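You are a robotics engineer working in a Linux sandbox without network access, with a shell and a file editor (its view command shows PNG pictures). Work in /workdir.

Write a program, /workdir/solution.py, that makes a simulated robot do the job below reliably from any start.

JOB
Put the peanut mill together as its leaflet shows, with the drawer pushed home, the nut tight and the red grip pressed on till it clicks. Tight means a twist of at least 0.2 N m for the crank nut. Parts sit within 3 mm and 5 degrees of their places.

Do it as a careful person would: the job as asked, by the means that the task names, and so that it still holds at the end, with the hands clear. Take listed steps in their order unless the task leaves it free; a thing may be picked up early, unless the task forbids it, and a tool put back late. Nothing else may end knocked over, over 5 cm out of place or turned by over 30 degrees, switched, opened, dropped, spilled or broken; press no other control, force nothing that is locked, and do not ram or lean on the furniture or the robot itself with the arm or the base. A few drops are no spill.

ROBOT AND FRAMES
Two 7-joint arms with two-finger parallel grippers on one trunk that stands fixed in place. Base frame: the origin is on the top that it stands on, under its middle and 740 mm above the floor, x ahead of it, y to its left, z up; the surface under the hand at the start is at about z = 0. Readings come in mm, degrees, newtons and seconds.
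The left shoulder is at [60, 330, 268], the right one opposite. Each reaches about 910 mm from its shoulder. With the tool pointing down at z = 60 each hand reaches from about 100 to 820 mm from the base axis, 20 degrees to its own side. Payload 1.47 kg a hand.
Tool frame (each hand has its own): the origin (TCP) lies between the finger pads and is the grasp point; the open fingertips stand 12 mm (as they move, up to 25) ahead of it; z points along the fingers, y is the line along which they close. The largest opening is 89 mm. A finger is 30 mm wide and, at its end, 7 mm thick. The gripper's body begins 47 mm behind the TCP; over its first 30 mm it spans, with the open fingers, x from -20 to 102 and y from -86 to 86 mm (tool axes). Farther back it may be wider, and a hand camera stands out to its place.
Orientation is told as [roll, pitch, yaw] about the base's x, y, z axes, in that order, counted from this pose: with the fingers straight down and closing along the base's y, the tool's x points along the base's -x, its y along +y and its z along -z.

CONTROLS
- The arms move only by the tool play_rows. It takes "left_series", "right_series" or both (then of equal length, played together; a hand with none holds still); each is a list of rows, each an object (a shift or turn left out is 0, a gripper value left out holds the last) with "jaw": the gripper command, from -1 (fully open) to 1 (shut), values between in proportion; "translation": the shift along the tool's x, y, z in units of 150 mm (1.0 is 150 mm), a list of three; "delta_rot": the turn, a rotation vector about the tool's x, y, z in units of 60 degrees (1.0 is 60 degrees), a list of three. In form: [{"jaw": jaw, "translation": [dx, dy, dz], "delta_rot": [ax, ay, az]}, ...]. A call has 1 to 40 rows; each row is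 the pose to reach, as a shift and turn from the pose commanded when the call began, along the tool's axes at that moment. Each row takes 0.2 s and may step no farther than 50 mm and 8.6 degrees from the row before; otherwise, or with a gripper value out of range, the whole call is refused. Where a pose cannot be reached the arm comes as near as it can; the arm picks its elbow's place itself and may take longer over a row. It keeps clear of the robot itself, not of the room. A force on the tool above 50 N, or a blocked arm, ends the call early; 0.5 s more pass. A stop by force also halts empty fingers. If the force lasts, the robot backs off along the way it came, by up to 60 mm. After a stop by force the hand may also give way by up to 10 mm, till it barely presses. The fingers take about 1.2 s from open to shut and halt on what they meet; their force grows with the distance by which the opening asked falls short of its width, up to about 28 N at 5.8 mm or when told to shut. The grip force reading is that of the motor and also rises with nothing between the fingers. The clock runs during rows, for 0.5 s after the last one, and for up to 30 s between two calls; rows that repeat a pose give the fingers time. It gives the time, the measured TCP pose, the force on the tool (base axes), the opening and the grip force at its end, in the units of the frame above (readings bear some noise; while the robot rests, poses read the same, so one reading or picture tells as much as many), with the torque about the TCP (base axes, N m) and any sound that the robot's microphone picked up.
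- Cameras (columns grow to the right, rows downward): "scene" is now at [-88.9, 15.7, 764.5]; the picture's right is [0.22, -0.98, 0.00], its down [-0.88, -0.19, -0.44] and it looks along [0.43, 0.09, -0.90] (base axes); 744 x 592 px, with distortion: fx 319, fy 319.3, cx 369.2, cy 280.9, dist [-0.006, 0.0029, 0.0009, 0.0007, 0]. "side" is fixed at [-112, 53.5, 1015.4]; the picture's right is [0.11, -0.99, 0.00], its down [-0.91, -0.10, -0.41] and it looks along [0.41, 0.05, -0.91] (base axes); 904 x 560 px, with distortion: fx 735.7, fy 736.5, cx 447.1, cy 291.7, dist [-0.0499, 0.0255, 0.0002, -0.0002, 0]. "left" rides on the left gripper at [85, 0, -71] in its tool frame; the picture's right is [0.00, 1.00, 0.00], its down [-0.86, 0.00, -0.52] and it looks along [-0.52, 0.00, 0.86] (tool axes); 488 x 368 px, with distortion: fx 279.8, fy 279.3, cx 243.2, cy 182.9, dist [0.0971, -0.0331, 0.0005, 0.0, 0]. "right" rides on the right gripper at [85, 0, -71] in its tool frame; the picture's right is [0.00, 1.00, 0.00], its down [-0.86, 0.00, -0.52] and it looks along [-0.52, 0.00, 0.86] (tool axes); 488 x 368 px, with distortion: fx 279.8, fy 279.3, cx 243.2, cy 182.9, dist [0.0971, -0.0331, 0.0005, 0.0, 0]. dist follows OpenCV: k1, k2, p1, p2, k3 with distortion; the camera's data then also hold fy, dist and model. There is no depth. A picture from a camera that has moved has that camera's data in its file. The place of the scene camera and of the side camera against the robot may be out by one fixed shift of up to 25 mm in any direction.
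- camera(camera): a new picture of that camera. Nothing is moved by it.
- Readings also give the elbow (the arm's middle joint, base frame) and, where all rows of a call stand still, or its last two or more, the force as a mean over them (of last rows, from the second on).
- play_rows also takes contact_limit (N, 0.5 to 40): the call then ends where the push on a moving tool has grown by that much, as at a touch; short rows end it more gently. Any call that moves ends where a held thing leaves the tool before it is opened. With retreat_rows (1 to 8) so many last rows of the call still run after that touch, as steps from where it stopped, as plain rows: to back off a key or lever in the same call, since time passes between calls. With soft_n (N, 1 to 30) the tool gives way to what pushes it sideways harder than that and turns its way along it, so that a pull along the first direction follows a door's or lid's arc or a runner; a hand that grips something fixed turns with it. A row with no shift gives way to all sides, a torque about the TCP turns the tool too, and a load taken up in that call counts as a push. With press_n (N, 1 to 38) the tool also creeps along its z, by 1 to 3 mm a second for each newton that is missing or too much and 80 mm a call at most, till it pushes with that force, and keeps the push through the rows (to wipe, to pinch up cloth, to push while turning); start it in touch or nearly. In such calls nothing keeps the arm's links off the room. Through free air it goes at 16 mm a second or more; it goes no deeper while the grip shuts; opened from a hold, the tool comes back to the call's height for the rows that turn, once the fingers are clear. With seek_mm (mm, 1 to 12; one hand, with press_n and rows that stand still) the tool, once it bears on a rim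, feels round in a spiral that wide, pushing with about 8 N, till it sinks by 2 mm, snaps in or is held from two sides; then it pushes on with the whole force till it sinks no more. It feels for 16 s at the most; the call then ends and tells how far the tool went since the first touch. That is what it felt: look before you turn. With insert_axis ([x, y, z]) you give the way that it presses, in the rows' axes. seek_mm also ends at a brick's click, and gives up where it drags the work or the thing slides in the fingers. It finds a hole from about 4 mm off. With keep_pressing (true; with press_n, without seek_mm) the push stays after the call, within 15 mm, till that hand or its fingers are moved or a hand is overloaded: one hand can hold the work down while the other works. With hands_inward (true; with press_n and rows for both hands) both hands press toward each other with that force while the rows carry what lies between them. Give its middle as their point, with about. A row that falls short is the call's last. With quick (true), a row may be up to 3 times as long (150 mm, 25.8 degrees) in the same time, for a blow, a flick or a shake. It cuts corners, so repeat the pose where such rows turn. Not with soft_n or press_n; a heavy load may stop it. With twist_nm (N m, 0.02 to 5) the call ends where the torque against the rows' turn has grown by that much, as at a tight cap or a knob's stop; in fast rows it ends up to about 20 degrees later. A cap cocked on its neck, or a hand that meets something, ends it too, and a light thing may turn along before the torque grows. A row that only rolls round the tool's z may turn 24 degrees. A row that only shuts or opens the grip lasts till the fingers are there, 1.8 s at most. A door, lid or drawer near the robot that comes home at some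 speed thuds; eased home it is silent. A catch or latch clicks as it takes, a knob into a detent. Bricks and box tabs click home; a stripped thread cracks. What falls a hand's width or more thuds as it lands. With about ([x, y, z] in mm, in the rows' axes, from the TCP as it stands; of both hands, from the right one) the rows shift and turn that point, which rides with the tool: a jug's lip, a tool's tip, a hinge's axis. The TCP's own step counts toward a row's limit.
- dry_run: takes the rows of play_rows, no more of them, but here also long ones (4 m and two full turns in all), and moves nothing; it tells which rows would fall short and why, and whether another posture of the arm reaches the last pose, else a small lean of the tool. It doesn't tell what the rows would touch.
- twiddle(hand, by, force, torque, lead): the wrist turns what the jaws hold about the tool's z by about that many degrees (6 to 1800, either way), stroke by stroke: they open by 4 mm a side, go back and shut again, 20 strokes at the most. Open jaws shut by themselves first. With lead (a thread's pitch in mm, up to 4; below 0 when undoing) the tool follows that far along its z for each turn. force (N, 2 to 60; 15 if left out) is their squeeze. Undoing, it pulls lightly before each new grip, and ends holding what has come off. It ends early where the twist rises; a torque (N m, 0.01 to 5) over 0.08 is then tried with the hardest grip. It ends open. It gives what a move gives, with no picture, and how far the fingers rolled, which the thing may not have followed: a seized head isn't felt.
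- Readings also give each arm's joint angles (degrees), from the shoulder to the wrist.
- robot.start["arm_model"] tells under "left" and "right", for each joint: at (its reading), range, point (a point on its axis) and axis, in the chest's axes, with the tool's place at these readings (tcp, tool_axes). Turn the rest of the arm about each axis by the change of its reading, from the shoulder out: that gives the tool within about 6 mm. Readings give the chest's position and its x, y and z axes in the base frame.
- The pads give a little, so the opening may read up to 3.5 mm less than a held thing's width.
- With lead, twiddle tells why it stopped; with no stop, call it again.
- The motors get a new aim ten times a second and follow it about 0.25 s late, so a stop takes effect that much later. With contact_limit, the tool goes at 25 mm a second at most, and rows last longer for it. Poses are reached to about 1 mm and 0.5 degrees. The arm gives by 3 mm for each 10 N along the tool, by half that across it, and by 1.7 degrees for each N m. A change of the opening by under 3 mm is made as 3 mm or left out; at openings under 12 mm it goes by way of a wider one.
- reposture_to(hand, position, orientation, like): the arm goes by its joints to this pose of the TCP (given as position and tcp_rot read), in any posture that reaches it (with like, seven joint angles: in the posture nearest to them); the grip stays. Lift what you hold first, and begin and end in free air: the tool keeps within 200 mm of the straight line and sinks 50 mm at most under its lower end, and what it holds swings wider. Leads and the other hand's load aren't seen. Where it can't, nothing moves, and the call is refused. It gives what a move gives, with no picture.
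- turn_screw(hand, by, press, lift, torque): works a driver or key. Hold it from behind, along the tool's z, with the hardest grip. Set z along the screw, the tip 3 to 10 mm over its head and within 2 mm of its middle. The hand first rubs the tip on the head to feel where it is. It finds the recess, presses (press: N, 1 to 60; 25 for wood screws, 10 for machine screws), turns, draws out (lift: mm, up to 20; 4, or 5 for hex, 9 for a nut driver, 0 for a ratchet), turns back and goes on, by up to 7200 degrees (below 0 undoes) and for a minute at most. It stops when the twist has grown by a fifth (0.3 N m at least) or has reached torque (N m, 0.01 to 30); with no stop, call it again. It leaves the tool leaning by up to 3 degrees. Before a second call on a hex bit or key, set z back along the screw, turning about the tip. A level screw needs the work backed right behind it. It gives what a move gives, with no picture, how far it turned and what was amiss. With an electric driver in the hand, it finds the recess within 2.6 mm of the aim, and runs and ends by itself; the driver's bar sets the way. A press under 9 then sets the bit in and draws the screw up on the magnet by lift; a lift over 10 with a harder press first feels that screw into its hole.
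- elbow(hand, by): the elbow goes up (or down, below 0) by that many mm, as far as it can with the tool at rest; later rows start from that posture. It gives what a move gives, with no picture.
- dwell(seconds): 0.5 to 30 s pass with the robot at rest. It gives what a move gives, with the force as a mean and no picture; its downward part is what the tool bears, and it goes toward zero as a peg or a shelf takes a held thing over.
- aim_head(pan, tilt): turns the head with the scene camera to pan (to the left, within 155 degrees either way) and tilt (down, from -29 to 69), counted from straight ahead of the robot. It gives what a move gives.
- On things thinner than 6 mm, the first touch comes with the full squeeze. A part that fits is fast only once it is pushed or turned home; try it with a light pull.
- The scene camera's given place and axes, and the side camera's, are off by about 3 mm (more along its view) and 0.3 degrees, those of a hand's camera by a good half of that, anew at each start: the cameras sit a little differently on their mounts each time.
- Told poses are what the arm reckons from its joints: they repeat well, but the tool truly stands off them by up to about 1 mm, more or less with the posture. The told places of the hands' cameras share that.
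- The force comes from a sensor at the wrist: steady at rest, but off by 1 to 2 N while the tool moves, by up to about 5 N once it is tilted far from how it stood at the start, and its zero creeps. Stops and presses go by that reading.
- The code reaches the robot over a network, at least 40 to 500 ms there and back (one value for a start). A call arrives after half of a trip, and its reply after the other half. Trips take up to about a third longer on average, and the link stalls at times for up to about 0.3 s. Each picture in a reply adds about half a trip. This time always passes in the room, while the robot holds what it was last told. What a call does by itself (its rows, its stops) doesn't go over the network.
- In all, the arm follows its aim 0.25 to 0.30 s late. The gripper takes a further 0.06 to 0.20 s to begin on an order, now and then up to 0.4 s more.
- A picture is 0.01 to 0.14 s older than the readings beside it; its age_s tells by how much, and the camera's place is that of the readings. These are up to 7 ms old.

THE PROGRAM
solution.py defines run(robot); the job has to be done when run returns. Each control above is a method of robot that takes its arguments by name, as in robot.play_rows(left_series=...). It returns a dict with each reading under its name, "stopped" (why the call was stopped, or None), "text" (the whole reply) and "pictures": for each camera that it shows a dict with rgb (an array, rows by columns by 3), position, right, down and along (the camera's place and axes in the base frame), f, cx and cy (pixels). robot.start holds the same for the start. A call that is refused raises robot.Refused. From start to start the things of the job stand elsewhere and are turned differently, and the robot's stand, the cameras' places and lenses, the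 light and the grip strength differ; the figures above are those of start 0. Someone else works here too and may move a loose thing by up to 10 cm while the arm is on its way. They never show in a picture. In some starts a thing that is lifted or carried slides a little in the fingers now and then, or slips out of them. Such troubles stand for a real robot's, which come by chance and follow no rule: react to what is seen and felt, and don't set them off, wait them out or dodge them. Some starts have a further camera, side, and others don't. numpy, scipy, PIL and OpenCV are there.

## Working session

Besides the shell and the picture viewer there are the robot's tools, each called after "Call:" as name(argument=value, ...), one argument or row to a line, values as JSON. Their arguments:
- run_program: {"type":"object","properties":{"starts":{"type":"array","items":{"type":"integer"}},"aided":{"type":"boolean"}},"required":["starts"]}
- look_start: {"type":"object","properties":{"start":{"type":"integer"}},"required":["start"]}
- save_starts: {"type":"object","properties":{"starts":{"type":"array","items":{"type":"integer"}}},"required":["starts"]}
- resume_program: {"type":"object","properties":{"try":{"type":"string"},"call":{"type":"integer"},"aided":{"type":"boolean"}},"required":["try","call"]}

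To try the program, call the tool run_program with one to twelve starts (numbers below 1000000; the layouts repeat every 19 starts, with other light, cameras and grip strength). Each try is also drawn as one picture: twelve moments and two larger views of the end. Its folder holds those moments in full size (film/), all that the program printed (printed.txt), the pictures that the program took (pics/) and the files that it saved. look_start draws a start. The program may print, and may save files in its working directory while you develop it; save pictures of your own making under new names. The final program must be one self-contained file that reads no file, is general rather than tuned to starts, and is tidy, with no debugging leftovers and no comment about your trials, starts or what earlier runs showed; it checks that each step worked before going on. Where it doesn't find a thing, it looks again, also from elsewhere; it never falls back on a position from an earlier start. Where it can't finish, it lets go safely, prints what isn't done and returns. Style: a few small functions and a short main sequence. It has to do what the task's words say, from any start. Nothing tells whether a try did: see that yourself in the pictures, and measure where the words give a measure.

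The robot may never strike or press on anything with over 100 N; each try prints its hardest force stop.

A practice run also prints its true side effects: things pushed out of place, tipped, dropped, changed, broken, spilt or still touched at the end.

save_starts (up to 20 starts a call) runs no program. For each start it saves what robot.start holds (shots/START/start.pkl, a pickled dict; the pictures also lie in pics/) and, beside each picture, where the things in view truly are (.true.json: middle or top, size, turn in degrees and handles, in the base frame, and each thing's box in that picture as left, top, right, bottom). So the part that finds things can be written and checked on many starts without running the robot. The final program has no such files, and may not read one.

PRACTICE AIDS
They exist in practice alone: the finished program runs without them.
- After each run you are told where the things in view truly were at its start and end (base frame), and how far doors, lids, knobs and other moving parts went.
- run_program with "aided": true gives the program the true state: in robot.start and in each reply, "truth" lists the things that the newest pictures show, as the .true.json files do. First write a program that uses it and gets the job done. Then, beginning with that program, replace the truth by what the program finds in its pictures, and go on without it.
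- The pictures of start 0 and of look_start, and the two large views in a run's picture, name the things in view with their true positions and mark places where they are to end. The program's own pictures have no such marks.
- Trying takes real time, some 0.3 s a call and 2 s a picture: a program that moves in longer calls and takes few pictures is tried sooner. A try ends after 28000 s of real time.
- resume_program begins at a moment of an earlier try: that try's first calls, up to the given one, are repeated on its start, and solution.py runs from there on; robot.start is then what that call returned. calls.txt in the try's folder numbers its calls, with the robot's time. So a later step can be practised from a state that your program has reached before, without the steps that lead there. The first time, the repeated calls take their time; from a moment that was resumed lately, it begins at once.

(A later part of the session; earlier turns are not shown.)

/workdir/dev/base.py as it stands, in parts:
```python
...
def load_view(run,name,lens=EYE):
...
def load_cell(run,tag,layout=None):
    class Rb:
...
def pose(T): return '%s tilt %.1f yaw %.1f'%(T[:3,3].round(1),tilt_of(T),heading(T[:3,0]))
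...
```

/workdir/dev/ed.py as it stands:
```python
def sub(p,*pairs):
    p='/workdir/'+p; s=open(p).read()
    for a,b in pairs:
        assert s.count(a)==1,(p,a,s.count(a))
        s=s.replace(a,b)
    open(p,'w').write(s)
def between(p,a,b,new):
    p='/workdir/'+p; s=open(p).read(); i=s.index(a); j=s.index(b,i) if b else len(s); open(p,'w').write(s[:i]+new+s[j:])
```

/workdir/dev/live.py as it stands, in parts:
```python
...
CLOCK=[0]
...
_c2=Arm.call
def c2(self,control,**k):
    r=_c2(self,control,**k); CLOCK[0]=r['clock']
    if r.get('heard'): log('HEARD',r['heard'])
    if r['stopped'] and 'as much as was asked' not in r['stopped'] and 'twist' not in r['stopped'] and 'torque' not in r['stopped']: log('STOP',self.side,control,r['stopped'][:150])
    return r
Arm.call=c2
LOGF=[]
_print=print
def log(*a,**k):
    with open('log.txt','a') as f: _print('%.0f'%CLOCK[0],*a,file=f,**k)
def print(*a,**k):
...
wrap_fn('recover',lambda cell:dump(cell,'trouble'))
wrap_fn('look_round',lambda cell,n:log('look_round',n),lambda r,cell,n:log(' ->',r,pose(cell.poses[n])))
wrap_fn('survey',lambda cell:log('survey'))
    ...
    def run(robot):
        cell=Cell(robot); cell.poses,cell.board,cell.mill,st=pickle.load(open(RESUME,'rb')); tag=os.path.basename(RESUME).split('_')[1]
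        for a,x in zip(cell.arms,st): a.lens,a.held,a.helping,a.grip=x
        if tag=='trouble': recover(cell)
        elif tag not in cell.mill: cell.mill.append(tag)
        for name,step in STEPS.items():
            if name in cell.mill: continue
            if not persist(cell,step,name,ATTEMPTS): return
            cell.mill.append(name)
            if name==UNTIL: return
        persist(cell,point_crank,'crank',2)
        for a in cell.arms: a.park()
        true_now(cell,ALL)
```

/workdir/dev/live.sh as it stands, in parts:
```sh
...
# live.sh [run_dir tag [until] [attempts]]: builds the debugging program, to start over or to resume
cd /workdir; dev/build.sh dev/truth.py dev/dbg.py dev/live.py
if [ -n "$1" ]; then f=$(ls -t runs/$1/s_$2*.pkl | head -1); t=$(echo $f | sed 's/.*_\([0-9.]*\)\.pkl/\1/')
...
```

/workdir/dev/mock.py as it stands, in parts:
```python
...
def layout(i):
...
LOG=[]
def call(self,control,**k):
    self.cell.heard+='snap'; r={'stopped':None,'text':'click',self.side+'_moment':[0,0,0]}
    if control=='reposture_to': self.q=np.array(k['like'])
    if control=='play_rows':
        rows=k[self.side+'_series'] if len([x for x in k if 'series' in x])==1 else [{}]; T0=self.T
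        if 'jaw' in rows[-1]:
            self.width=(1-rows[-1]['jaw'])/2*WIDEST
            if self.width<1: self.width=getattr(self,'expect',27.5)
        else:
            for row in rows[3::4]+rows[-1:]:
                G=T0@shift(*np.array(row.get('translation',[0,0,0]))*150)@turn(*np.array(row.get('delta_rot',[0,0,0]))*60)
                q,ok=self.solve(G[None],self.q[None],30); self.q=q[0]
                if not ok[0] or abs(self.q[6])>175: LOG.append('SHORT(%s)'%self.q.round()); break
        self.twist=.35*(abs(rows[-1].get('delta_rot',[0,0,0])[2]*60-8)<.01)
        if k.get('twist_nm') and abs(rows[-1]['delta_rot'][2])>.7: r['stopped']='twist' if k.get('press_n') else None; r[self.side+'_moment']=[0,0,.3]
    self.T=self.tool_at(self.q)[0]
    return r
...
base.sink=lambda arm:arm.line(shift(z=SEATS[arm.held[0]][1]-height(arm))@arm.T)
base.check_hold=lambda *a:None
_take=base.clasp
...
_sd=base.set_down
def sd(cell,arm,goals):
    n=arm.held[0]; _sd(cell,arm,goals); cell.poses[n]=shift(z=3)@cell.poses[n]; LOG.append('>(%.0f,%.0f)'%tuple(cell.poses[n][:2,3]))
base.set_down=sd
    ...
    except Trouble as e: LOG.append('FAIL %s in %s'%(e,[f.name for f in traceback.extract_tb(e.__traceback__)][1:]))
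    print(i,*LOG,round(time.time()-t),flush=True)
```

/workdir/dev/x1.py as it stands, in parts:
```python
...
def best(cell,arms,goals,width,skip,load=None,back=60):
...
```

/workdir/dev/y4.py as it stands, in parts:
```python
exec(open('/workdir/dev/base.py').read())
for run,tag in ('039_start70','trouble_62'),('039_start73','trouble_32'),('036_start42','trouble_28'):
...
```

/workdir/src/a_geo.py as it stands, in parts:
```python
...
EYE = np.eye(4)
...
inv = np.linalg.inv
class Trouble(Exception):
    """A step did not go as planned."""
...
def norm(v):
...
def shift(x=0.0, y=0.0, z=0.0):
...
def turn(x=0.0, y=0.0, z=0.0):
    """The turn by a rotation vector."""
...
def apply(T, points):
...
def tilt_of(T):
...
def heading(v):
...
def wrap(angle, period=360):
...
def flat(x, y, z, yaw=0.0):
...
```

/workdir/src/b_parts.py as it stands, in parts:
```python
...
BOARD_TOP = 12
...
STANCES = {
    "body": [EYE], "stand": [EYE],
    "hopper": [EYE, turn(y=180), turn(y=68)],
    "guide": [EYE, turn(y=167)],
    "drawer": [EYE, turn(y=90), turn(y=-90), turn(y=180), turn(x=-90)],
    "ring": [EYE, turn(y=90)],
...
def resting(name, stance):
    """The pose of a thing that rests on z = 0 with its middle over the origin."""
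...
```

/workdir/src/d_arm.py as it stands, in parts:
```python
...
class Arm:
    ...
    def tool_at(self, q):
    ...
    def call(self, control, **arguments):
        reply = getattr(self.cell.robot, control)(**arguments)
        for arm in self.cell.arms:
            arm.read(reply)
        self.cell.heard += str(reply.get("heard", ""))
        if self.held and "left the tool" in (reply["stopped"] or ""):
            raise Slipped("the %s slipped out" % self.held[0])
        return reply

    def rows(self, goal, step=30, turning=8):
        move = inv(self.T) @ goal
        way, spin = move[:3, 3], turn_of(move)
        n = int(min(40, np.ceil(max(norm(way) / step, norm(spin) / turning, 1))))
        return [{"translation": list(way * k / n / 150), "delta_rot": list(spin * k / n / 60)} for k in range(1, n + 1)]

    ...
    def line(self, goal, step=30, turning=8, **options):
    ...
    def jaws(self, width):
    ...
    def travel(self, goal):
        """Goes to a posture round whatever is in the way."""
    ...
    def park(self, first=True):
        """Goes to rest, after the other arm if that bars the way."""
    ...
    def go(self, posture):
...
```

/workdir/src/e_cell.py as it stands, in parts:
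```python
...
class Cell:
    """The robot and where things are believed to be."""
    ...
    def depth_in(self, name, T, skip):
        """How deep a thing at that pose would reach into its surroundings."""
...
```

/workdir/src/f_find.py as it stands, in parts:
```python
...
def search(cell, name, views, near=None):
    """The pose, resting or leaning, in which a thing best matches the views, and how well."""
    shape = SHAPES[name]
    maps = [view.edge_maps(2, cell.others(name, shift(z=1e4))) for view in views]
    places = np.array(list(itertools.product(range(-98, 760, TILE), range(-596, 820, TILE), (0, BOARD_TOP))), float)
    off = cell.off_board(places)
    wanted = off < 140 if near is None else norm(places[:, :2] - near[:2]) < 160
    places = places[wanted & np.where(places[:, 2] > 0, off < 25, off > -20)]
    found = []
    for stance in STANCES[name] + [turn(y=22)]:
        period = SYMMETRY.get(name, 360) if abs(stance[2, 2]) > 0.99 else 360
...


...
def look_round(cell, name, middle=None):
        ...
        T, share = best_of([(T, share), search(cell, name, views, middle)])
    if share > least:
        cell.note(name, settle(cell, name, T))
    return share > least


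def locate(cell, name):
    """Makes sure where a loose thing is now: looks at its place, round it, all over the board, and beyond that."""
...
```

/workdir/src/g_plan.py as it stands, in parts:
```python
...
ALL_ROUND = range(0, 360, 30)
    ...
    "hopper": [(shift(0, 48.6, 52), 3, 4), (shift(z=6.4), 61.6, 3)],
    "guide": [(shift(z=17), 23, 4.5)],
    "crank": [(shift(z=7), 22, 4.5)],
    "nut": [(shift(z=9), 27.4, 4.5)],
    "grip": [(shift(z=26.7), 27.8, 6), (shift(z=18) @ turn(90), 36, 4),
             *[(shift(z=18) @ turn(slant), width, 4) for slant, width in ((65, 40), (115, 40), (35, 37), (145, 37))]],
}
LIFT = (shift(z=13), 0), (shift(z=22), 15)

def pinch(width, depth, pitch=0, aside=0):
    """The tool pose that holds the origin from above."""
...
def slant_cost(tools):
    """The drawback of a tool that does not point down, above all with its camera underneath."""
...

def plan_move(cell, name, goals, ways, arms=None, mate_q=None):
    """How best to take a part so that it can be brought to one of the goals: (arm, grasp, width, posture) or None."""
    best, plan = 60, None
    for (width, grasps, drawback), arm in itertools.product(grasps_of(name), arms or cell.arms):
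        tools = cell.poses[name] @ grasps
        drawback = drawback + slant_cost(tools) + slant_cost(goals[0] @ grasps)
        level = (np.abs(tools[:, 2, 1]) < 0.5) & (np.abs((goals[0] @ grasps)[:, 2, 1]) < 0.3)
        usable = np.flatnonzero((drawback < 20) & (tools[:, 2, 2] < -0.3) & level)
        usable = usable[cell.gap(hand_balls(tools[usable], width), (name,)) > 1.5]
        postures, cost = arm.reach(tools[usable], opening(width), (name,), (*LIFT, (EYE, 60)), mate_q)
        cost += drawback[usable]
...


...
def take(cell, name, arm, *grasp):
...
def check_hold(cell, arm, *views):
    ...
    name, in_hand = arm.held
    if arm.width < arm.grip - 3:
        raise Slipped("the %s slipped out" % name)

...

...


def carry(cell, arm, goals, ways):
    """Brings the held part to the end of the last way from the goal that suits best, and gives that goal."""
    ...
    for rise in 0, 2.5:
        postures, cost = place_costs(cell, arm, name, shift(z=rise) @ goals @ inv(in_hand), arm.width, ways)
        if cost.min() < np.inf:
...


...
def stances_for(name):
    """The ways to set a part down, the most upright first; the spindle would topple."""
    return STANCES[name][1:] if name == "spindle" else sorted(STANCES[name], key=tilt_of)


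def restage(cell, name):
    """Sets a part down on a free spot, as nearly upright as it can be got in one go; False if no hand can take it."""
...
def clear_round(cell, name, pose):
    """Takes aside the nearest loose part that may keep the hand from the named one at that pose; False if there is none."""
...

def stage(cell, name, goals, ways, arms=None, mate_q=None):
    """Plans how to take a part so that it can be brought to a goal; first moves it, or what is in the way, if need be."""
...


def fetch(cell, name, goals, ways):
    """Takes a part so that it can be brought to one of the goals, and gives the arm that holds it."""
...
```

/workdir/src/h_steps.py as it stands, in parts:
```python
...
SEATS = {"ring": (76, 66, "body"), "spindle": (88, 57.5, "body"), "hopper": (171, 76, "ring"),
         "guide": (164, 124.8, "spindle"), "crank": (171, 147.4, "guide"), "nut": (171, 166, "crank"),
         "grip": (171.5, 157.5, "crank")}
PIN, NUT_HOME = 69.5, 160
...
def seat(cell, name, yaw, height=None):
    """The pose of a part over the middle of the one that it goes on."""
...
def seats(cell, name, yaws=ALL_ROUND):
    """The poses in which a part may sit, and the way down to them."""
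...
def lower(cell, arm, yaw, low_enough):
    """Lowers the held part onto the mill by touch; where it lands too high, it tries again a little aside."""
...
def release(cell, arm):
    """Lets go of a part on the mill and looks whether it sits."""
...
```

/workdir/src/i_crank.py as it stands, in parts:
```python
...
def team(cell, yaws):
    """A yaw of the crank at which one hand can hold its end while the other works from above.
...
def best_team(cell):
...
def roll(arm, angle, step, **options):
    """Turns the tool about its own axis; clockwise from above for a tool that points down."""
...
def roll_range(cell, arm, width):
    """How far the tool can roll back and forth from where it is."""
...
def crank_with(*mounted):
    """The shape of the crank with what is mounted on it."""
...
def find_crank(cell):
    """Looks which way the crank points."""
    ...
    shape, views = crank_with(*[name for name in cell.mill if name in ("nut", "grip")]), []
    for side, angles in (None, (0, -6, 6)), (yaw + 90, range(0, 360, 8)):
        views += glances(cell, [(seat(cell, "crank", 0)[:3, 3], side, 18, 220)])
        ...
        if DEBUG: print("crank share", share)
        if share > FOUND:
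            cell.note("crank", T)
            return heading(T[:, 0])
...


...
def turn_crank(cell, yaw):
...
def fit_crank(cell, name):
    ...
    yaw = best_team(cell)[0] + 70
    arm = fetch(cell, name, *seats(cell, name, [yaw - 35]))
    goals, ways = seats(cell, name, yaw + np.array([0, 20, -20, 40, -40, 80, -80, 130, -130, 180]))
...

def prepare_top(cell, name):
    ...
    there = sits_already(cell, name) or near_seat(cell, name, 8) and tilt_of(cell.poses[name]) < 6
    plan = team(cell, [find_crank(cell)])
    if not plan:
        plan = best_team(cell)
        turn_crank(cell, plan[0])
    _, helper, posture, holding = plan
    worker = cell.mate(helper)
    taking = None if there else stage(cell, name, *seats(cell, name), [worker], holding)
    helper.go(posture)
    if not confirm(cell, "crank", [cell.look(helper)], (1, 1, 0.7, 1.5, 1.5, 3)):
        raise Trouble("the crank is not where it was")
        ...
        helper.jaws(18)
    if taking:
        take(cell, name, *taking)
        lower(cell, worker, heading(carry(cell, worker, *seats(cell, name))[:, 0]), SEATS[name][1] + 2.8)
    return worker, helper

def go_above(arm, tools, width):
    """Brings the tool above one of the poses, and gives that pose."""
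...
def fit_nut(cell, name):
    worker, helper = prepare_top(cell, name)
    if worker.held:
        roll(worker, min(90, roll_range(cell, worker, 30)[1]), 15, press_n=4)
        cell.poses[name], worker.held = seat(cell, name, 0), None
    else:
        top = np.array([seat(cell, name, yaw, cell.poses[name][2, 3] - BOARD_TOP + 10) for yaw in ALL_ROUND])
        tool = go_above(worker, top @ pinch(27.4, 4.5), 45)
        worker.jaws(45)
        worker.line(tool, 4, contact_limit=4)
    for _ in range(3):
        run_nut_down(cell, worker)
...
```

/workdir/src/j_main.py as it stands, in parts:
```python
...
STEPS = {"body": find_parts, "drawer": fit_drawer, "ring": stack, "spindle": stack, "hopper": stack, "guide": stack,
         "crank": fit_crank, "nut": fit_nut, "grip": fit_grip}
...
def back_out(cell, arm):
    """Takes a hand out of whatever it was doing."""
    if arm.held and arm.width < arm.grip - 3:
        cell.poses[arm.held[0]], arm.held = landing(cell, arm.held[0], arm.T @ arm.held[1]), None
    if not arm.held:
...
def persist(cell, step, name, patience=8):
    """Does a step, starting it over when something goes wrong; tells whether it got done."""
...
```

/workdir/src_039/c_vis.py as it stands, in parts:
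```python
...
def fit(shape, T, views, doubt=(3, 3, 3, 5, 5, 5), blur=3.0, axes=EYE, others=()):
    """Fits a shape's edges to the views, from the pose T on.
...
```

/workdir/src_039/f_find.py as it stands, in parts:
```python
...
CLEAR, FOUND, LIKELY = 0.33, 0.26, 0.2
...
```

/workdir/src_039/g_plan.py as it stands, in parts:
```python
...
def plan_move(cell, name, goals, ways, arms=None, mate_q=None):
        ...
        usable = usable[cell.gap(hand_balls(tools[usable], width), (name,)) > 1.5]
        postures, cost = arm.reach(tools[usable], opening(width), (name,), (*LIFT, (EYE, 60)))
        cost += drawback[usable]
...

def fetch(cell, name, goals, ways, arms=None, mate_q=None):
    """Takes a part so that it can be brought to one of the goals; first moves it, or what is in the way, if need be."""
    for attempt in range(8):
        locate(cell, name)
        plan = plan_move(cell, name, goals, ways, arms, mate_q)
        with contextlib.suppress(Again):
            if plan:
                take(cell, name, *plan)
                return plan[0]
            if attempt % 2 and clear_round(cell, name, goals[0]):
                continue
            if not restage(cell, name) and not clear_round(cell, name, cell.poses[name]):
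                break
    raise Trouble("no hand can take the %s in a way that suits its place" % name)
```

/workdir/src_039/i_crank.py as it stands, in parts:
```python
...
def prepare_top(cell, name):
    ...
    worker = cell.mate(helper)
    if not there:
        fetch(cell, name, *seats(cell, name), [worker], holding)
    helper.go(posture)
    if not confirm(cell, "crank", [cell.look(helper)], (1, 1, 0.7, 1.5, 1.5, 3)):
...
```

```bash
cd /workdir; cat > /tmp/e2.py <<'E'
import sys; sys.path.insert(0,'/workdir/dev')
from ed import *
sub('src/d_arm.py',
('''        if self.held and "left the tool" in (reply["stopped"] or ""):
''','''        if reply["stopped"] and self.lost():
'''),
('''    def rows(self''','''    def lost(self):
        """Whether the fingers have closed on what they should hold."""
        return self.held and self.width < max(self.grip - 3, self.grip / 2)

    def rows(self'''))
sub('src/g_plan.py',('    if arm.width < arm.grip - 3:\n','    if arm.lost():\n'))
sub('src/j_main.py',('    if arm.held and arm.width < arm.grip - 3:\n','    if arm.lost():\n'),('        if arm.width < arm.grip - 3:\n','        if arm.lost():\n'))
sub('src/f_find.py',('off < 140 if','off < 120 if'))
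sub('dev/live.py',("    r=_c2(self,control,**k); CLOCK[0]=r['clock']\n","""    try: r=_c2(self,control,**k)
    except Slipped: log('SLIP',control,self.held[0],pose(self.T@self.held[1])); raise
"""),("Arm.call=c2\n","""Arm.call=c2
_read=Arm.read
def read(self,r): CLOCK[0]=r['clock']; _read(self,r)
Arm.read=read
"""),("lambda cell,n:log('look_round',n),lambda r,cell,n:log(' ->',r,pose(cell.poses[n]))","lambda cell,n,*a:log('look_round',n,*a),lambda r,cell,n,*a:log(' ->',r,r and pose(cell.poses[n]))"),
("if not persist(cell,step,name,ATTEMPTS)","if not persist(cell,step,name,ATTEMPTS)"))
sub('dev/mock.py',("base.check_hold=","base.fit=lambda shape,T,*a,**k:(T,.6,100)\nbase.check_hold="),
("    if control=='reposture_to': self.q=np.array(k['like'])\n","""    if control=='reposture_to':
        a=np.linspace(self.q,k['like'],12); self.q=np.array(k['like'])
        if self.held:
            p=(self.tool_at(a)@self.held[1])[:,:3,3]; d=norm(np.diff(p,axis=0)); EXP[0]+=d.sum(); EXP[1]+=d[p[1:,2]>100].sum(); EXP[2]+=1
"""),("LOG=[]\n","LOG=[]; EXP=[0,0,0]\n"),
("print(i,*LOG,round(time.time()-t),flush=True)","print(i,*LOG,round(time.time()-t),np.round(EXP),flush=True); EXP[:]=0,0,0"))
E
python /tmp/e2.py; cd dev; export OMP_NUM_THREADS=1; (python mock.py 0 1 2 3 4 5 6 7 8 9 > /tmp/m1.txt 2>&1 &) ; timeout 570 python mock.py 10 11 12 13 14 15 16 17 18; cat /tmp/m1.txt
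```

```text
10 rin:r0/0 >(350,-150) dra:r0/0 rin:l0/0 spi:l0/0 [room10] hop:l0/0 gui:l0/0 team300r cra:l0/0 teamNone team300r nut:l60/60 FAIL the left arm finds no way in ['fit_nut', 'prepare_top', 'take', 'take', 'clasp', 'go', 'travel'] 26 [2038. 1111.   17.]
11 dra:r0/0 rin:r0/0 spi:r0/0 hop:l0/0 gui:l0/0 team300r cra:l0/0 teamNone team300r nut:r0/0 >(310,120) FAIL no hand can take the nut in a way that suits its place in ['fit_nut', 'prepare_top', 'stage'] 25 [2165. 1321.   17.]
12 dra:l0/0 rin:l8/15 spi:l0/0 hop:l0/0 gui:l0/0 team60l cra:r0/0 teamNone team60l nut:r0/0 team60l gri:r7/75 29 [2527. 1470.   20.]
13 body+20mm8 bod:r0/0 dra:r0/0 rin:l15/15 spi:r0/0 hop:l15/15 gui:r0/0 team60l cra:r0/0 teamNone team60l nut:r0/0 >(340,30) FAIL no hand can take the nut in a way that suits its place in ['fit_nut', 'prepare_top', 'stage'] 28 [2996. 2028.   19.]
14 dra:l0/0 rin:l0/0 spi:r0/0 hop:l0/0 gui:l0/0 team290r cra:l0/0 teamNone team290r nut:l0/0 team-70r gri:l52/30 30 [2952. 1967.   20.]
15 dra:r0/0 rin:l0/0 spi:r0/0 hop:r0/0 gui:l0/0 team290r cra:r0/0 teamNone team140r nut:r0/0 >(280,10) FAIL no hand can take the nut in a way that suits its place in ['fit_nut', 'prepare_top', 'stage'] 26 [2354. 1346.   16.]
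16 gri:r8/90 >(416,-11) dra:l0/0 rin:l29/15 spi:l0/0 hop:l0/0 gui:r15/15 team300r cra:r0/0 teamNone team300r nut:r0/0 >(341,-80) FAIL no hand can take the nut in a way that suits its place in ['fit_nut', 'prepare_top', 'stage'] 29 [2315. 1213.   21.]
17 body+30mm8 bod:l0/0 dra:r0/0 rin:l15/15 spi:l0/0 hop:l0/0 gui:l0/0 team300r cra:l0/0 teamNone team300r nut:l15/15 FAIL the left arm finds no way in ['fit_nut', 'prepare_top', 'take', 'take', 'clasp', 'go', 'travel'] 26 [1957. 1283.   13.]
18 dra:r0/0 rin:l15/15 spi:l0/0 hop:l0/0 gui:l0/0 team300r cra:l0/0 teamNone team300r nut:l15/15 FAIL the left arm finds no way in ['fit_nut', 'prepare_top', 'take', 'take', 'clasp', 'go', 'travel'] 24 [2003. 1111.   12.]
0 rin:l0/0 >(228,-83) dra:r0/0 rin:l0/0 spi:r7/90 hop:l0/0 gui:l0/0 team300r cra:l0/0 teamNone team300r nut:l45/45 SHORT([  50.   -7.   -5.  128.   -1.   59. -211.]) SHORT([  50.   -7.   -5.  128.   -1.   59. -179.]) SHORT([  50.   -9.   -5.  125.   -1.   64. -178.]) team-60r gri:l60/90 [room5] >(296,-159) gri:l22/60 34 [2895. 1720.   19.]
1 gri:l8/90 >(198,-83) dra:r0/0 rin:l15/15 spi:l0/0 hop:l0/0 gui:l0/0 team290r cra:l0/0 teamNone team290r nut:l0/0 >(460,-5) FAIL no hand can take the nut in a way that suits its place in ['fit_nut', 'prepare_top', 'stage'] 28 [2502. 1457.   20.]
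2 dra:r0/0 rin:l30/30 >(310,120) rin:l0/0 spi:l0/0 hop:l0/0 gui:l0/0 team300r cra:l0/0 teamNone team300r nut:l0/0 >(400,120) FAIL no hand can take the nut in a way that suits its place in ['fit_nut', 'prepare_top', 'stage'] 34 [2884. 1574.   22.]
3 dra:r0/0 rin:l0/0 spi:l0/0 hop:l0/0 gui:l0/0 team60l cra:l0/0 teamNone team60l nut:r0/0 team60l gri:r30/30 28 [2588. 1580.   19.]
4 body+30mm16 bod:l0/0 FAIL no hand can take the drawer in a way that suits its place in ['fit_drawer', 'slide_drawer_in', 'fetch', 'stage'] 3 [0 0 0]
5 dra:r0/0 [room5] rin:l0/0 spi:l0/0 hop:l0/0 gui:l0/0 team300r cra:l0/0 teamNone team300r nut:l0/0 >(353,-92) FAIL no hand can take the nut in a way that suits its place in ['fit_nut', 'prepare_top', 'stage'] 21 [2162. 1057.   15.]
6 body+14mm0 bod:l0/0 dra:r0/0 rin:l0/0 spi:l0/0 hop:l0/0 gui:l0/0 team60l cra:l0/0 teamNone team60l nut:r0/0 team60l gri:r8/90 [room-7] 30 [2758. 1959.   20.]
7 dra:r0/0 rin:l0/0 spi:l0/0 hop:l0/0 gui:l0/0 team300r cra:r0/0 teamNone team60l nut:r15/15 team60l gri:l8/90 >(251,-91) gri:r7/75 33 [2969. 1911.   21.]
8 dra:r0/0 rin:r18/0 spi:r7/90 hop:l15/15 gui:l0/0 team290r cra:r0/0 teamNone team70l nut:r0/0 team70l gri:r37/45 27 [3306. 2092.   22.]
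```

```bash
cd /workdir; cat > /tmp/e3.py <<'E'
import sys; sys.path.insert(0,'/workdir/dev')
from ed import *
sub('src/g_plan.py',
('(*LIFT, (EYE, 60)), mate_q)','(*LIFT, (EYE, 60)))'),
('def carry(cell, arm, goals, ways):','def carry(cell, arm, goals, ways, mate_q=None):'),
('@ inv(in_hand), arm.width, ways)','@ inv(in_hand), arm.width, ways, mate_q)'))
between('src/g_plan.py','def stage(',None,'''def fetch(cell, name, goals, ways, arms=None, mate_q=None):
    """Takes a part so that it can be brought to one of the goals; first moves it, or what is in the way, if need be."""
    for attempt in range(8):
        locate(cell, name)
        plan = plan_move(cell, name, goals, ways, arms, mate_q)
        if plan:
            take(cell, name, *plan)
            return plan[0]
        if attempt % 2 and clear_round(cell, name, goals[0]):
            continue
        if not restage(cell, name) and not clear_round(cell, name, cell.poses[name]):
            break
    raise Trouble("no hand can take the %s in a way that suits its place" % name)
''')
sub('src/i_crank.py',
('''    taking = None if there else stage(cell, name, *seats(cell, name), [worker], holding)
    helper.go(posture)
''','''    if there:
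        worker.park()
    else:
        fetch(cell, name, *seats(cell, name), [worker], holding)
        yaw = heading(carry(cell, worker, *seats(cell, name), holding)[:, 0])
    helper.travel(posture)
'''),
('''    if taking:
        take(cell, name, *taking)
        lower(cell, worker, heading(carry(cell, worker, *seats(cell, name))[:, 0]), SEATS[name][1] + 2.8)
''','''    if not there:
        lower(cell, worker, yaw, SEATS[name][1] + 2.8)
'''))
E
python /tmp/e3.py; cd dev; export OMP_NUM_THREADS=1; (python mock.py 0 1 2 3 5 6 7 8 9 > /tmp/m1.txt 2>&1 &) ; timeout 570 python mock.py 10 11 12 13 14 15 16 17 18; sleep 20; cat /tmp/m1.txt
```

```text
10 rin:r0/0 >(350,-150) dra:r0/0 rin:l0/0 spi:l0/0 [room10] hop:l0/0 gui:l0/0 team300r cra:l0/0 teamNone team300r nut:l0/0 team-60r gri:l22/60 30 [2652. 1554.   22.]
11 dra:r0/0 rin:r0/0 spi:r0/0 hop:l0/0 gui:l0/0 team300r cra:l0/0 teamNone team300r nut:l30/30 team-60r gri:l22/60 26 [2353. 1363.   19.]
12 dra:l0/0 rin:l8/15 spi:l0/0 hop:l0/0 gui:l0/0 team60l cra:r0/0 teamNone team60l nut:r0/0 team60l gri:r7/75 27 [2527. 1470.   20.]
13 body+20mm8 bod:r0/0 dra:r0/0 rin:l15/15 spi:r0/0 hop:l15/15 gui:r0/0 team60l cra:r0/0 teamNone team60l nut:r0/0 team60l gri:r7/75 32 [3393. 2446.   22.]
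14 dra:l0/0 rin:l0/0 spi:r0/0 hop:l0/0 gui:l0/0 team290r cra:l0/0 teamNone team290r nut:l0/0 team-70r gri:l52/30 30 [3020. 2089.   20.]
15 dra:r0/0 rin:l0/0 spi:r0/0 hop:r0/0 gui:l0/0 team290r cra:r0/0 teamNone team140r nut:l0/0 FAIL the right arm finds no way in ['fit_nut', 'prepare_top', 'travel'] 29 [2736. 1742.   17.]
16 gri:r8/90 >(416,-11) dra:l0/0 rin:l29/15 spi:l0/0 hop:l0/0 gui:r15/15 team300r cra:r0/0 teamNone team300r nut:l0/0 team-60r gri:l8/90 39 [3119. 2015.   26.]
17 body+30mm8 bod:l0/0 dra:r0/0 rin:l15/15 spi:l0/0 hop:l0/0 gui:l0/0 team300r cra:l0/0 teamNone team300r nut:l0/0 [room10] team-60r gri:l7/75 30 [2645. 1833.   16.]
18 dra:r0/0 rin:l15/15 spi:l0/0 hop:l0/0 gui:l0/0 team300r cra:l0/0 teamNone team300r nut:l15/15 team-60r gri:l22/60 27 [2727. 1689.   18.]
0 rin:l0/0 >(228,-83) dra:r0/0 rin:l0/0 spi:r7/90 hop:l0/0 gui:l0/0 team300r cra:l0/0 teamNone team300r nut:l0/0 team-60r gri:l60/90 [room5] >(296,-159) gri:l7/75 30 [2735. 1605.   19.]
1 gri:l8/90 >(198,-83) dra:r0/0 rin:l15/15 spi:l0/0 hop:l0/0 gui:l0/0 team290r cra:l0/0 teamNone team290r nut:l0/0 team-70r gri:l7/75 31 [2857. 1862.   22.]
2 dra:r0/0 rin:l30/30 >(310,120) rin:l0/0 spi:l0/0 hop:l0/0 gui:l0/0 team300r cra:l0/0 teamNone team300r nut:l0/0 team-60r gri:l8/90 34 [2970. 1692.   24.]
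3 dra:r0/0 rin:l0/0 spi:l0/0 hop:l0/0 gui:l0/0 team60l cra:l0/0 teamNone team60l nut:r0/0 team60l gri:r30/30 27 [2588. 1580.   19.]
5 dra:r0/0 [room5] rin:l0/0 spi:l0/0 hop:l0/0 gui:l0/0 team300r cra:l0/0 teamNone team300r nut:l0/0 team-60r gri:l7/75 24 [2505. 1525.   18.]
6 body+14mm0 bod:l0/0 dra:r0/0 rin:l0/0 spi:l0/0 hop:l0/0 gui:l0/0 team60l cra:l0/0 teamNone team60l nut:r0/0 team60l gri:r8/90 [room-7] 30 [2782. 1986.   20.]
7 dra:r0/0 rin:l0/0 spi:l0/0 hop:l0/0 gui:l0/0 team300r cra:r0/0 teamNone team60l nut:r0/0 team60l gri:l8/90 >(251,-91) gri:r7/75 30 [2812. 1800.   21.]
8 dra:r0/0 rin:r18/0 spi:r7/90 hop:l15/15 gui:l0/0 team290r cra:r0/0 teamNone team70l nut:r0/0 team70l gri:r37/45 27 [3306. 2092.   22.]
9 dra:l0/0 rin:l0/0 spi:r0/0 hop:l0/0 gui:l0/0 team300r cra:r0/0 teamNone team60l nut:r0/0 team60l gri:r37/114 >(325,-159) gri:r7/75 29 [2935. 1585.   23.]
```

```bash
cd /workdir; cat > /tmp/e4.py <<'E'
import sys; sys.path.insert(0,'/workdir/dev')
from ed import *
sub('src/i_crank.py',
('''    plan = team(cell, [find_crank(cell)])
    if not plan:
        plan = best_team(cell)
        turn_crank(cell, plan[0])
    _, helper, posture, holding = plan
''','''    best, yaw = best_team(cell), find_crank(cell)
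    plan = abs(wrap(yaw - best[0])) < 25 and team(cell, [yaw])
    if not plan:
        turn_crank(cell, best[0])
    _, helper, posture, holding = plan or best
'''))
E
python /tmp/e4.py; cat > dev/y5.py <<'E'
exec(open('/workdir/dev/base.py').read())
for run,tag,pics,m in (('039_start72','trouble_589',['349_left','351_left'],()),('039_start70','trouble_152',['989_right','995_right'],('nut','grip')),('039_start60','trouble_11',['714_right','720_right'],('nut','grip')),('039_start62','trouble_97',['680_left','687_left'],('nut','grip'))):
    c=load_cell(run,tag)
    for f in pics:
        v=load_view(run,f,c.arms['right' in f].lens); yaw=heading(c.poses['crank'][:,0]); sh=crank_with(*m)
        R=[fit(sh,seat(c,'crank',yaw+a)@turn(y=1 if m else 5),[v],(2,2,1,2,2,4)) for a in range(0,360,8)]
        R.sort(key=lambda r:-r[1]); y=heading(R[0][0][:,0])
        print(run,f,'%.1f'%yaw,pose(R[0][0]),'%.2f'%R[0][1],'wrong %.2f'%max(r[1] for r in R if abs(wrap(heading(r[0][:,0])-y))>8))
E
cat > dev/mock2.py <<'E'
from mock import *
import mock
rng=np.random.default_rng(int(sys.argv[1]))
for spec in sys.argv[2:]:
  name,k=spec[:-1],int(spec[-1])
  for i in rng.choice([0,2,3,5,7,9,10,12,14,16,18],2):
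    st,TP=layout(i); rb=Rb(); rb.start=st; c=Cell(rb); c.board=TP.pop('board'); c.poses=TP; c.mill=['body']; LOG.clear(); t=time.time()
    for a in c.arms: a.q=a.rest.copy(); a.T=a.tool_at(a.q)[0]
    for n in list(STEPS)[1:]:
        if n==name: break
        c.poses[n]=c.poses['body']@shift(0,-20,12.3) if n=='drawer' else seat(c,n,-60,NUT_HOME if n=='nut' else None); c.mill.append(n)
    del c.poses[name]
    while True:
        T=flat(*apply(c.board,(rng.uniform(-140,140),rng.uniform(-330,330),12)),rng.uniform(0,360))@resting(name,STANCES[name][k])
        if c.depth_in(name,shift(z=8)@T,())<-6: break
    c.poses[name]=T
    try: STEPS[name](c,name)
    except Trouble as e: LOG.append('FAIL %s'%e)
    print(spec,i,T[:2,3].round(),*LOG,round(time.time()-t),flush=True)
E
export OMP_NUM_THREADS=1; python dev/y5.py; cd dev; (python mock2.py 1 nut1 nut2 guide1 hopper1 hopper2 ring1 > /tmp/m1.txt 2>&1 &) ; timeout 500 python mock2.py 2 crank1 crank2 crank3 drawer1 drawer3 drawer4 grip1 grip2 spindle1; cat /tmp/m1.txt
```

```text
039_start72 349_left 39.2 [438.5 -90.3 159.5] tilt 6.2 yaw 37.7 0.45 wrong 0.21
039_start72 351_left 39.2 [438.3 -89.8 159.2] tilt 6.2 yaw 37.9 0.45 wrong 0.23
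039_start70 989_right 59.0 [ 322.6 -335.   158.4] tilt 0.9 yaw 59.6 0.47 wrong 0.26
039_start70 995_right 59.0 [ 322.9 -335.6  158.6] tilt 1.1 yaw 59.7 0.48 wrong 0.27
039_start60 714_right 148.7 [ 317.3 -147.   158.2] tilt 2.1 yaw 148.4 0.44 wrong 0.27
039_start60 720_right 148.7 [ 317.2 -147.   158.1] tilt 2.0 yaw 148.4 0.46 wrong 0.26
039_start62 680_left 167.8 [351.3  82.4 159. ] tilt 1.9 yaw 167.7 0.47 wrong 0.26
039_start62 687_left 167.8 [351.5  82.3 159.3] tilt 1.9 yaw 167.6 0.43 wrong 0.26
crank1 16 [220. 269.] team300r FAIL no hand can take the crank in a way that suits its place 1
crank1 3 [374. 124.] team60l FAIL no hand can take the crank in a way that suits its place 1
crank2 16 [275. 198.] team300r FAIL no hand can take the crank in a way that suits its place 1
crank2 0 [258.  58.] team300r FAIL no hand can take the crank in a way that suits its place 1
crank3 18 [422. 341.] team300r cra:l6/165 >(400,132) FAIL no hand can take the crank in a way that suits its place 3
crank3 7 [ 352. -191.] team300r cra:l6/165 >(392,206) FAIL no hand can take the crank in a way that suits its place 5
drawer1 10 [ 204. -282.] rin:l0/0 >(230,-150) dra:l60/30 >(260,211) dra:r0/0 8
drawer1 9 [469.  94.] gui:l0/0 >(310,180) rin:l0/0 >(340,-210) FAIL no hand can take the drawer in a way that suits its place 5
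drawer3 7 [ 283. -220.] dra:l15/165 >(261,145) rin:l0/0 >(302,-166) FAIL no hand can take the drawer in a way that suits its place 5
drawer3 9 [464. -77.] nut:r0/0 >(250,120) rin:l0/0 >(370,-150) rin:l0/0 >(280,-210) FAIL no hand can take the drawer in a way that suits its place 12
drawer4 14 [244. -19.] FAIL no hand can take the drawer in a way that suits its place 1
drawer4 10 [343. 304.] rin:l0/0 >(230,-150) hop:l0/0 >(350,-150) gri:l7/75 >(455,21) FAIL no hand can take the drawer in a way that suits its place 19
grip1 2 [ 385. -302.] team300r team-60r gri:l15/15 2
grip1 12 [490. 188.] team60l gri:r0/0 5
grip2 0 [218. 283.] team300r team-60r gri:r15/165 >(348,-115) FAIL no hand can take the grip in a way that suits its place 8
grip2 5 [211. 432.] team300r team-60r gri:l30/150 >(353,-92) FAIL no hand can take the grip in a way that suits its place 6
spindle1 3 [ 343. -370.] spi:r7/90 1
spindle1 5 [ 471. -222.] spi:r7/90 1
nut1 9 [ 496. -235.] team300r team-60r FAIL no hand can take the nut in a way that suits its place 1
nut1 9 [ 451. -130.] team300r team-60r FAIL no hand can take the nut in a way that suits its place 1
nut2 18 [ 343. -203.] team300r team-60r nut:l0/90 3
nut2 2 [ 447. -146.] team300r team-60r nut:l0/90 3
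guide1 2 [ 305. -224.] nut:l0/0 >(400,120) cra:r0/0 >(263,91) FAIL no hand can take the guide in a way that suits its place 12
guide1 18 [ 376. -252.] nut:r0/0 >(250,-0) FAIL no hand can take the guide in a way that suits its place 6
hopper1 9 [402. 275.] hop:l45/135 >(327,-218) hop:r55/15 9
hopper1 14 [278. 218.] hop:r0/180 >(290,84) hop:r45/135 >(301,242) hop:l55/15 10
hopper2 12 [ 336. -150.] hop:r23/45 1
hopper2 9 [ 326. -168.] hop:r34/45 3
ring1 16 [ 452. -162.] rin:r45/45 >(251,-80) rin:l0/0 6
ring1 14 [206. 111.] rin:r45/45 >(233,-8) rin:r0/0 5
```

```bash
cd /workdir; for f in $(grep -l "left the tool" runs/0[23]*/log.txt); do echo == $f; awk '/clasp /{c=$0; if(p){print "    next:",$0; p=0}} /STOP .*left the tool/{print c; print "    ",$1,$3,$4,$5,$6,$7,$8; p=1}' $f | sed 's/  */ /g' | cut -c1-110; done
```

```text
== runs/036_start51/log.txt
809 clasp drawer left tilt 1/0 [460.82 -1.1 11.28] tilt 0.6 yaw 59.9
 826 left reposture_to stopped (left hand): the
 next: 882 clasp drawer left tilt 0/0 [332.91 -6.68 12.6 ] tilt 0.1 yaw 37.0
947 clasp drawer left tilt 0/0 [460.72 -59.58 11.22] tilt 0.4 yaw 60.3
 965 right play_rows stopped in row 1
 next: 1014 clasp drawer right tilt 0/0 [460.63 -61.55 11.55] tilt 0.1 yaw 60.3
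1371 clasp drawer left tilt 1/0 [310.62 28.82 11.69] tilt 0.7 yaw 29.8
 1386 left play_rows stopped in row 5
== runs/036_start55/log.txt
417 clasp ring left tilt 0/0 [ 97.28 -114.17 -1.33] tilt 0.1 yaw 0.0
 445 left play_rows stopped in row 4
 next: 508 clasp ring left tilt 0/0 [ 99.15 -113.12 -0.63] tilt 0.2 yaw -0.0
== runs/039_start60/log.txt
411 clasp ring left tilt 0/0 [314. 26.81 12. ] tilt 0.0 yaw 0.1
 426 left play_rows stopped in row 4
 next: 480 clasp ring right tilt 0/0 [314.36 27.26 12. ] tilt 0.0 yaw 0.2
== runs/039_start65/log.txt
477 clasp ring right tilt 17/0 [178.72 80.66 5.09] tilt 16.7 yaw 2.5
 499 right reposture_to stopped (right hand): the
 next: 567 clasp ring right tilt 0/0 [218.25 76.44 12. ] tilt 0.0 yaw 0.8
772 clasp hopper left tilt 15/15 [484.26 318.03 12. ] tilt 0.0 yaw 0.6
 790 left play_rows stopped in row 5
 next: 855 clasp hopper left tilt 0/0 [478.99 356.8 12. ] tilt 0.0 yaw 1.2
943 clasp guide left tilt 0/0 [451.15 161.04 12. ] tilt 0.0 yaw 30.0
 960 left play_rows stopped in row 4
 next: 1022 clasp guide left tilt 0/0 [452.16 161.35 12. ] tilt 0.0 yaw 24.4
1022 clasp guide left tilt 0/0 [452.16 161.35 12. ] tilt 0.0 yaw 24.4
 1078 left reposture_to stopped (left hand): the
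 next: 1140 clasp guide left tilt 0/0 [476.52 152.61 12. ] tilt 0.0 yaw 114.8
1238 clasp guide left tilt 0/0 [442.35 193.08 12. ] tilt 0.0 yaw -5.7
 1261 left play_rows stopped in row 5
 next: 1339 clasp guide left tilt 0/0 [442.41 191.1 12. ] tilt 0.0 yaw 0.8
1496 clasp nut left tilt 0/0 [ 318.76 -335.9 12. ] tilt 0.0 yaw 0.0
 1554 left reposture_to stopped (left hand): the
== runs/039_start67/log.txt
176 clasp drawer right tilt 0/0 [193.61 141.24 12. ] tilt 0.0 yaw 78.0
 194 right play_rows stopped in row 5
 next: 255 clasp drawer right tilt 0/0 [193.86 141.97 12. ] tilt 0.0 yaw 78.0
400 clasp spindle left tilt 0/0 [ 280.48 -338.28 12. ] tilt 0.0 yaw -0.0
 416 left play_rows stopped in row 5
 next: 486 clasp spindle left tilt 0/0 [ 280.9 -339.8 12. ] tilt 0.0 yaw -0.0
706 clasp nut left tilt 0/0 [ 360.81 -233.62 12. ] tilt 0.0 yaw -0.0
 723 left reposture_to stopped (left hand): the
== runs/039_start69/log.txt
367 clasp hopper left tilt 0/0 [336.5 338.34 12. ] tilt 0.0 yaw 0.1
 382 left play_rows stopped in row 1
 next: 433 clasp hopper left tilt 0/0 [338.86 343.31 12. ] tilt 0.0 yaw -0.5
== runs/039_start70/log.txt
497 clasp ring left tilt 0/0 [ 206.74 -169.6 12. ] tilt 0.0 yaw -0.2
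 523 left reposture_to stopped (left hand): the
 next: 577 clasp ring left tilt 0/0 [ 226.22 -193.67 12. ] tilt 0.0 yaw 0.1
658 clasp ring right tilt 0/0 [341.06 -31.57 12. ] tilt 0.0 yaw 0.2
 813 right reposture_to stopped (right hand): the
 next: 888 clasp ring right tilt 0/0 [308.37 33.02 12. ] tilt 0.0 yaw 0.0
1092 clasp crank right tilt 0/0 [ 463.21 -294.82 12. ] tilt 0.0 yaw 31.9
 1106 right reposture_to stopped (right hand): the
 next: 1163 clasp crank right tilt 0/0 [ 480.83 -361.92 12. ] tilt 0.0 yaw 37.1
== runs/039_start75/log.txt
213 clasp ring left tilt 15/15 [ 213.45 -326.72 12. ] tilt 0.0 yaw 0.2
 235 left reposture_to stopped (left hand): the
 next: 300 clasp ring left tilt 0/0 [ 256.16 -281.26 12. ] tilt 0.0 yaw -0.2
```

```bash
cd /workdir; cat > /tmp/e5.py <<'E'
import sys; sys.path.insert(0,'/workdir/dev')
from ed import *
sub('src/g_plan.py',
('''    "guide": [(shift(z=17), 23, 4.5)],
    "crank": [(shift(z=7), 22, 4.5)],
    "nut": [(shift(z=9), 27.4, 4.5)],
''','''    "guide": [(shift(z=17), 23, 4.5), (shift(0, 52.7, 1), 3.8, 3)],
    "crank": [(shift(z=7), 22, 4.5), (shift(32, 0, 4.2), 14.2, 3), (shift(32, 0, 4.2) @ turn(90), 8.4, 4)],
    "nut": [(shift(z=9), 27.4, 4.5), (shift(z=5.5), 27.4, 4.5)],
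'''),
('''((65, 40), (115, 40), (35, 37), (145, 37))]],
}
''','''((65, 40), (115, 40), (35, 37), (145, 37))],
             (shift(z=7), 21.2, 4)],
}
# Tilts from which a part falls upright when it is let go.
TIPPED = {"guide": [turn(y=60)], "crank": [turn(y=60), turn(y=-60), turn(x=45), turn(x=-45)]}
'''),
('def plan_move(cell, name, goals, ways, arms=None, mate_q=None):','def plan_move(cell, name, goals, ways, arms=None, mate_q=None, axial=False):'),
('''    """How best to take a part so that it can be brought to one of the goals: (arm, grasp, width, posture) or None."""
''','''    """How best to take a part so that it can be brought to one of the goals: (arm, grasp, width, posture) or None.

    With axial, the tool's axis has to be the part's.
    """
'''),
('''        drawback = drawback + slant_cost(tools) + slant_cost(goals[0] @ grasps)
        level = (np.abs(tools[:, 2, 1]) < 0.5) & (np.abs((goals[0] @ grasps)[:, 2, 1]) < 0.3)
''','''        drawback = drawback + slant_cost(tools) + slant_cost(goals[0] @ grasps) + 99 * axial * norm(grasps[:, :2, 3])
        level = (np.abs(tools[:, 2, 1]) < 0.5) & (np.abs((goals[0] @ grasps)[:, 2, 1]) < 0.3 + abs(goals[0][2, 1]))
'''),
('''sorted(STANCES[name], key=tilt_of)''','''sorted(STANCES[name] + TIPPED.get(name, []), key=tilt_of)'''),
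('def fetch(cell, name, goals, ways, arms=None, mate_q=None):','def fetch(cell, name, goals, ways, **terms):'),
('plan = plan_move(cell, name, goals, ways, arms, mate_q)','plan = plan_move(cell, name, goals, ways, **terms)'))
sub('src/i_crank.py',
('[worker], holding)','arms=[worker], mate_q=holding)'),
('[yaw - 35]))','[yaw - 35]), axial=True)'),
('''    for side, angles in (None, (0, -6, 6)), (yaw + 90, range(0, 360, 8)):''','''    for side, angles, least in (None, (0, -6, 6), CLEAR), (yaw + 90, range(0, 360, 8), FOUND):'''),
('        if share > FOUND:\n','        if share > least:\n'),
('''    if not there:
        lower(cell, worker, yaw, SEATS[name][1] + 2.8)
''','''    if not there:
        lower(cell, worker, yaw, SEATS[name][1] + 2.8)
        release(cell, worker)
'''),
('''    if worker.held:
        roll(worker, min(90, roll_range(cell, worker, 30)[1]), 15, press_n=4)
        cell.poses[name], worker.held = seat(cell, name, 0), None
    else:
        top = np.array([seat(cell, name, yaw, cell.poses[name][2, 3] - BOARD_TOP + 10) for yaw in ALL_ROUND])
        tool = go_above(worker, top @ pinch(27.4, 4.5), 45)
        worker.jaws(45)
        worker.line(tool, 4, contact_limit=4)
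''','''    top = np.array([seat(cell, name, yaw, cell.poses[name][2, 3] - BOARD_TOP + 10) for yaw in ALL_ROUND])
    tool = go_above(worker, top @ pinch(27.4, 4.5), 45)
    worker.jaws(45)
    worker.line(tool, 4, contact_limit=4)
'''))
sub('src/j_main.py',('''    if worker.held:
        release(cell, worker)
''',''))
sub('dev/mock.py',("    n=arm.held[0]; _sd(cell,arm,goals); cell.poses[n]=shift(z=3)@cell.poses[n];","""    n=arm.held[0]; _sd(cell,arm,goals); T=cell.poses[n]=shift(z=8)@cell.poses[n]; LOG.append('t%.0f'%tilt_of(T))
    if n in TIPPED and 20<tilt_of(T)<70: cell.poses[n]=flat(*T[:2,3],12,heading(T[:,0]))
   """))
E
python /tmp/e5.py; export OMP_NUM_THREADS=1; cd dev; (python mock2.py 1 nut1 nut1 nut2 guide1 guide1 > /tmp/m1.txt 2>&1 &) ; timeout 500 python mock2.py 2 crank1 crank2 crank3 crank3 grip2; sleep 10; cat /tmp/m1.txt
```

```text
crank1 16 [220. 269.] team300r cra:r0/90 t90 >(284,-103) cra:r0/90 t90 >(254,227) cra:r0/90 t90 >(284,-103) cra:r0/90 t90 >(254,227) cra:r0/90 t90 >(284,-103) cra:r0/90 t90 >(254,227) cra:r0/90 t90 >(284,-103) cra:r0/90 t90 >(254,227) FAIL no hand can take the crank in a way that suits its place 29
crank1 3 [374. 124.] team60l cra:l0/90 t90 >(316,-5) cra:l0/90 t90 >(423,63) cra:l0/90 t90 >(346,-35) cra:l0/90 t90 >(453,63) cra:l0/90 t90 >(346,-5) cra:l0/90 t90 >(453,93) cra:l0/90 t90 >(393,3) cra:l0/90 t90 >(453,93) FAIL no hand can take the crank in a way that suits its place 14
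crank2 16 [275. 198.] team300r cra:r15/90 t90 >(334,-53) cra:r0/90 t90 >(287,285) cra:r0/90 t90 >(317,-45) cra:r0/90 t90 >(287,285) cra:r0/90 t90 >(317,-45) cra:r0/90 t90 >(287,285) cra:r0/90 t90 >(317,-45) cra:r0/90 t90 >(287,285) FAIL no hand can take the crank in a way that suits its place 29
crank2 0 [258.  58.] team300r cra:l0/90 t90 >(231,-90) cra:l0/90 t90 >(378,220) cra:l0/90 t90 >(231,-90) cra:l0/90 t90 >(378,220) cra:l0/90 t90 >(231,-90) cra:l0/90 t90 >(378,220) cra:l0/90 t90 >(231,-90) cra:l0/90 t90 >(378,220) FAIL no hand can take the crank in a way that suits its place 26
crank3 18 [422. 341.] team300r cra:r66/105 FAIL the right arm finds no way 6
crank3 7 [ 352. -191.] team300r cra:l6/165 t171 >(392,206) cra:l6/165 t171 >(350,-196) cra:l36/135 t60 >(359,188) cra:r0/0 20
crank3 10 [444. 150.] team300r cra:l36/135 t60 >(416,-150) cra:r0/0 7
crank3 9 [501.  14.] team300r cra:l36/135 t60 >(367,174) cra:r0/0 4
grip2 12 [ 259. -197.] team60l gri:r45/135 t82 >(409,105) gri:r7/75 10
grip2 2 [420. 230.] team300r team-60r gri:l60/120 t82 >(271,105) gri:l22/60 6
nut1 9 [ 496. -235.] team300r team-60r nut:r0/180 t180 >(370,-150) nut:r0/180 t180 >(310,150) nut:r0/180 t180 >(400,150) nut:r0/180 t180 >(310,150) nut:r0/180 t180 >(400,150) nut:r0/180 t180 >(310,150) nut:r0/180 t180 >(400,150) nut:r0/180 t180 >(310,150) FAIL no hand can take the nut in a way that suits its place 38
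nut1 9 [ 451. -130.] team300r team-60r nut:l0/180 t180 >(370,-150) nut:l0/180 t180 >(280,-150) nut:l0/180 t180 >(370,-150) nut:l0/180 t180 >(280,-150) nut:l0/180 t180 >(370,-150) nut:l0/180 t180 >(280,-150) nut:l0/180 t180 >(370,-150) nut:l0/180 t180 >(280,-150) FAIL no hand can take the nut in a way that suits its place 28
nut1 18 [ 343. -196.] team300r team-60r nut:l0/180 t180 >(250,-0) nut:l0/180 t180 >(370,120) nut:l0/180 t180 >(250,-0) nut:l0/180 t180 >(370,120) nut:l0/180 t180 >(250,0) nut:l0/180 t180 >(370,120) nut:l0/180 t180 >(250,-0) nut:l0/180 t180 >(370,120) FAIL no hand can take the nut in a way that suits its place 34
nut1 2 [ 440. -145.] team300r team-60r nut:l15/165 t180 >(400,120) nut:l0/180 t180 >(310,120) nut:l0/180 t180 >(400,150) nut:l0/180 t180 >(310,120) nut:l0/180 t180 >(400,150) nut:l0/180 t180 >(310,120) nut:l0/180 t180 >(400,150) nut:l0/180 t180 >(310,120) FAIL no hand can take the nut in a way that suits its place 34
nut2 2 [506. 150.] team300r team-60r nut:l15/75 3
nut2 18 [ 301. -223.] team300r team-60r nut:l0/90 3
```

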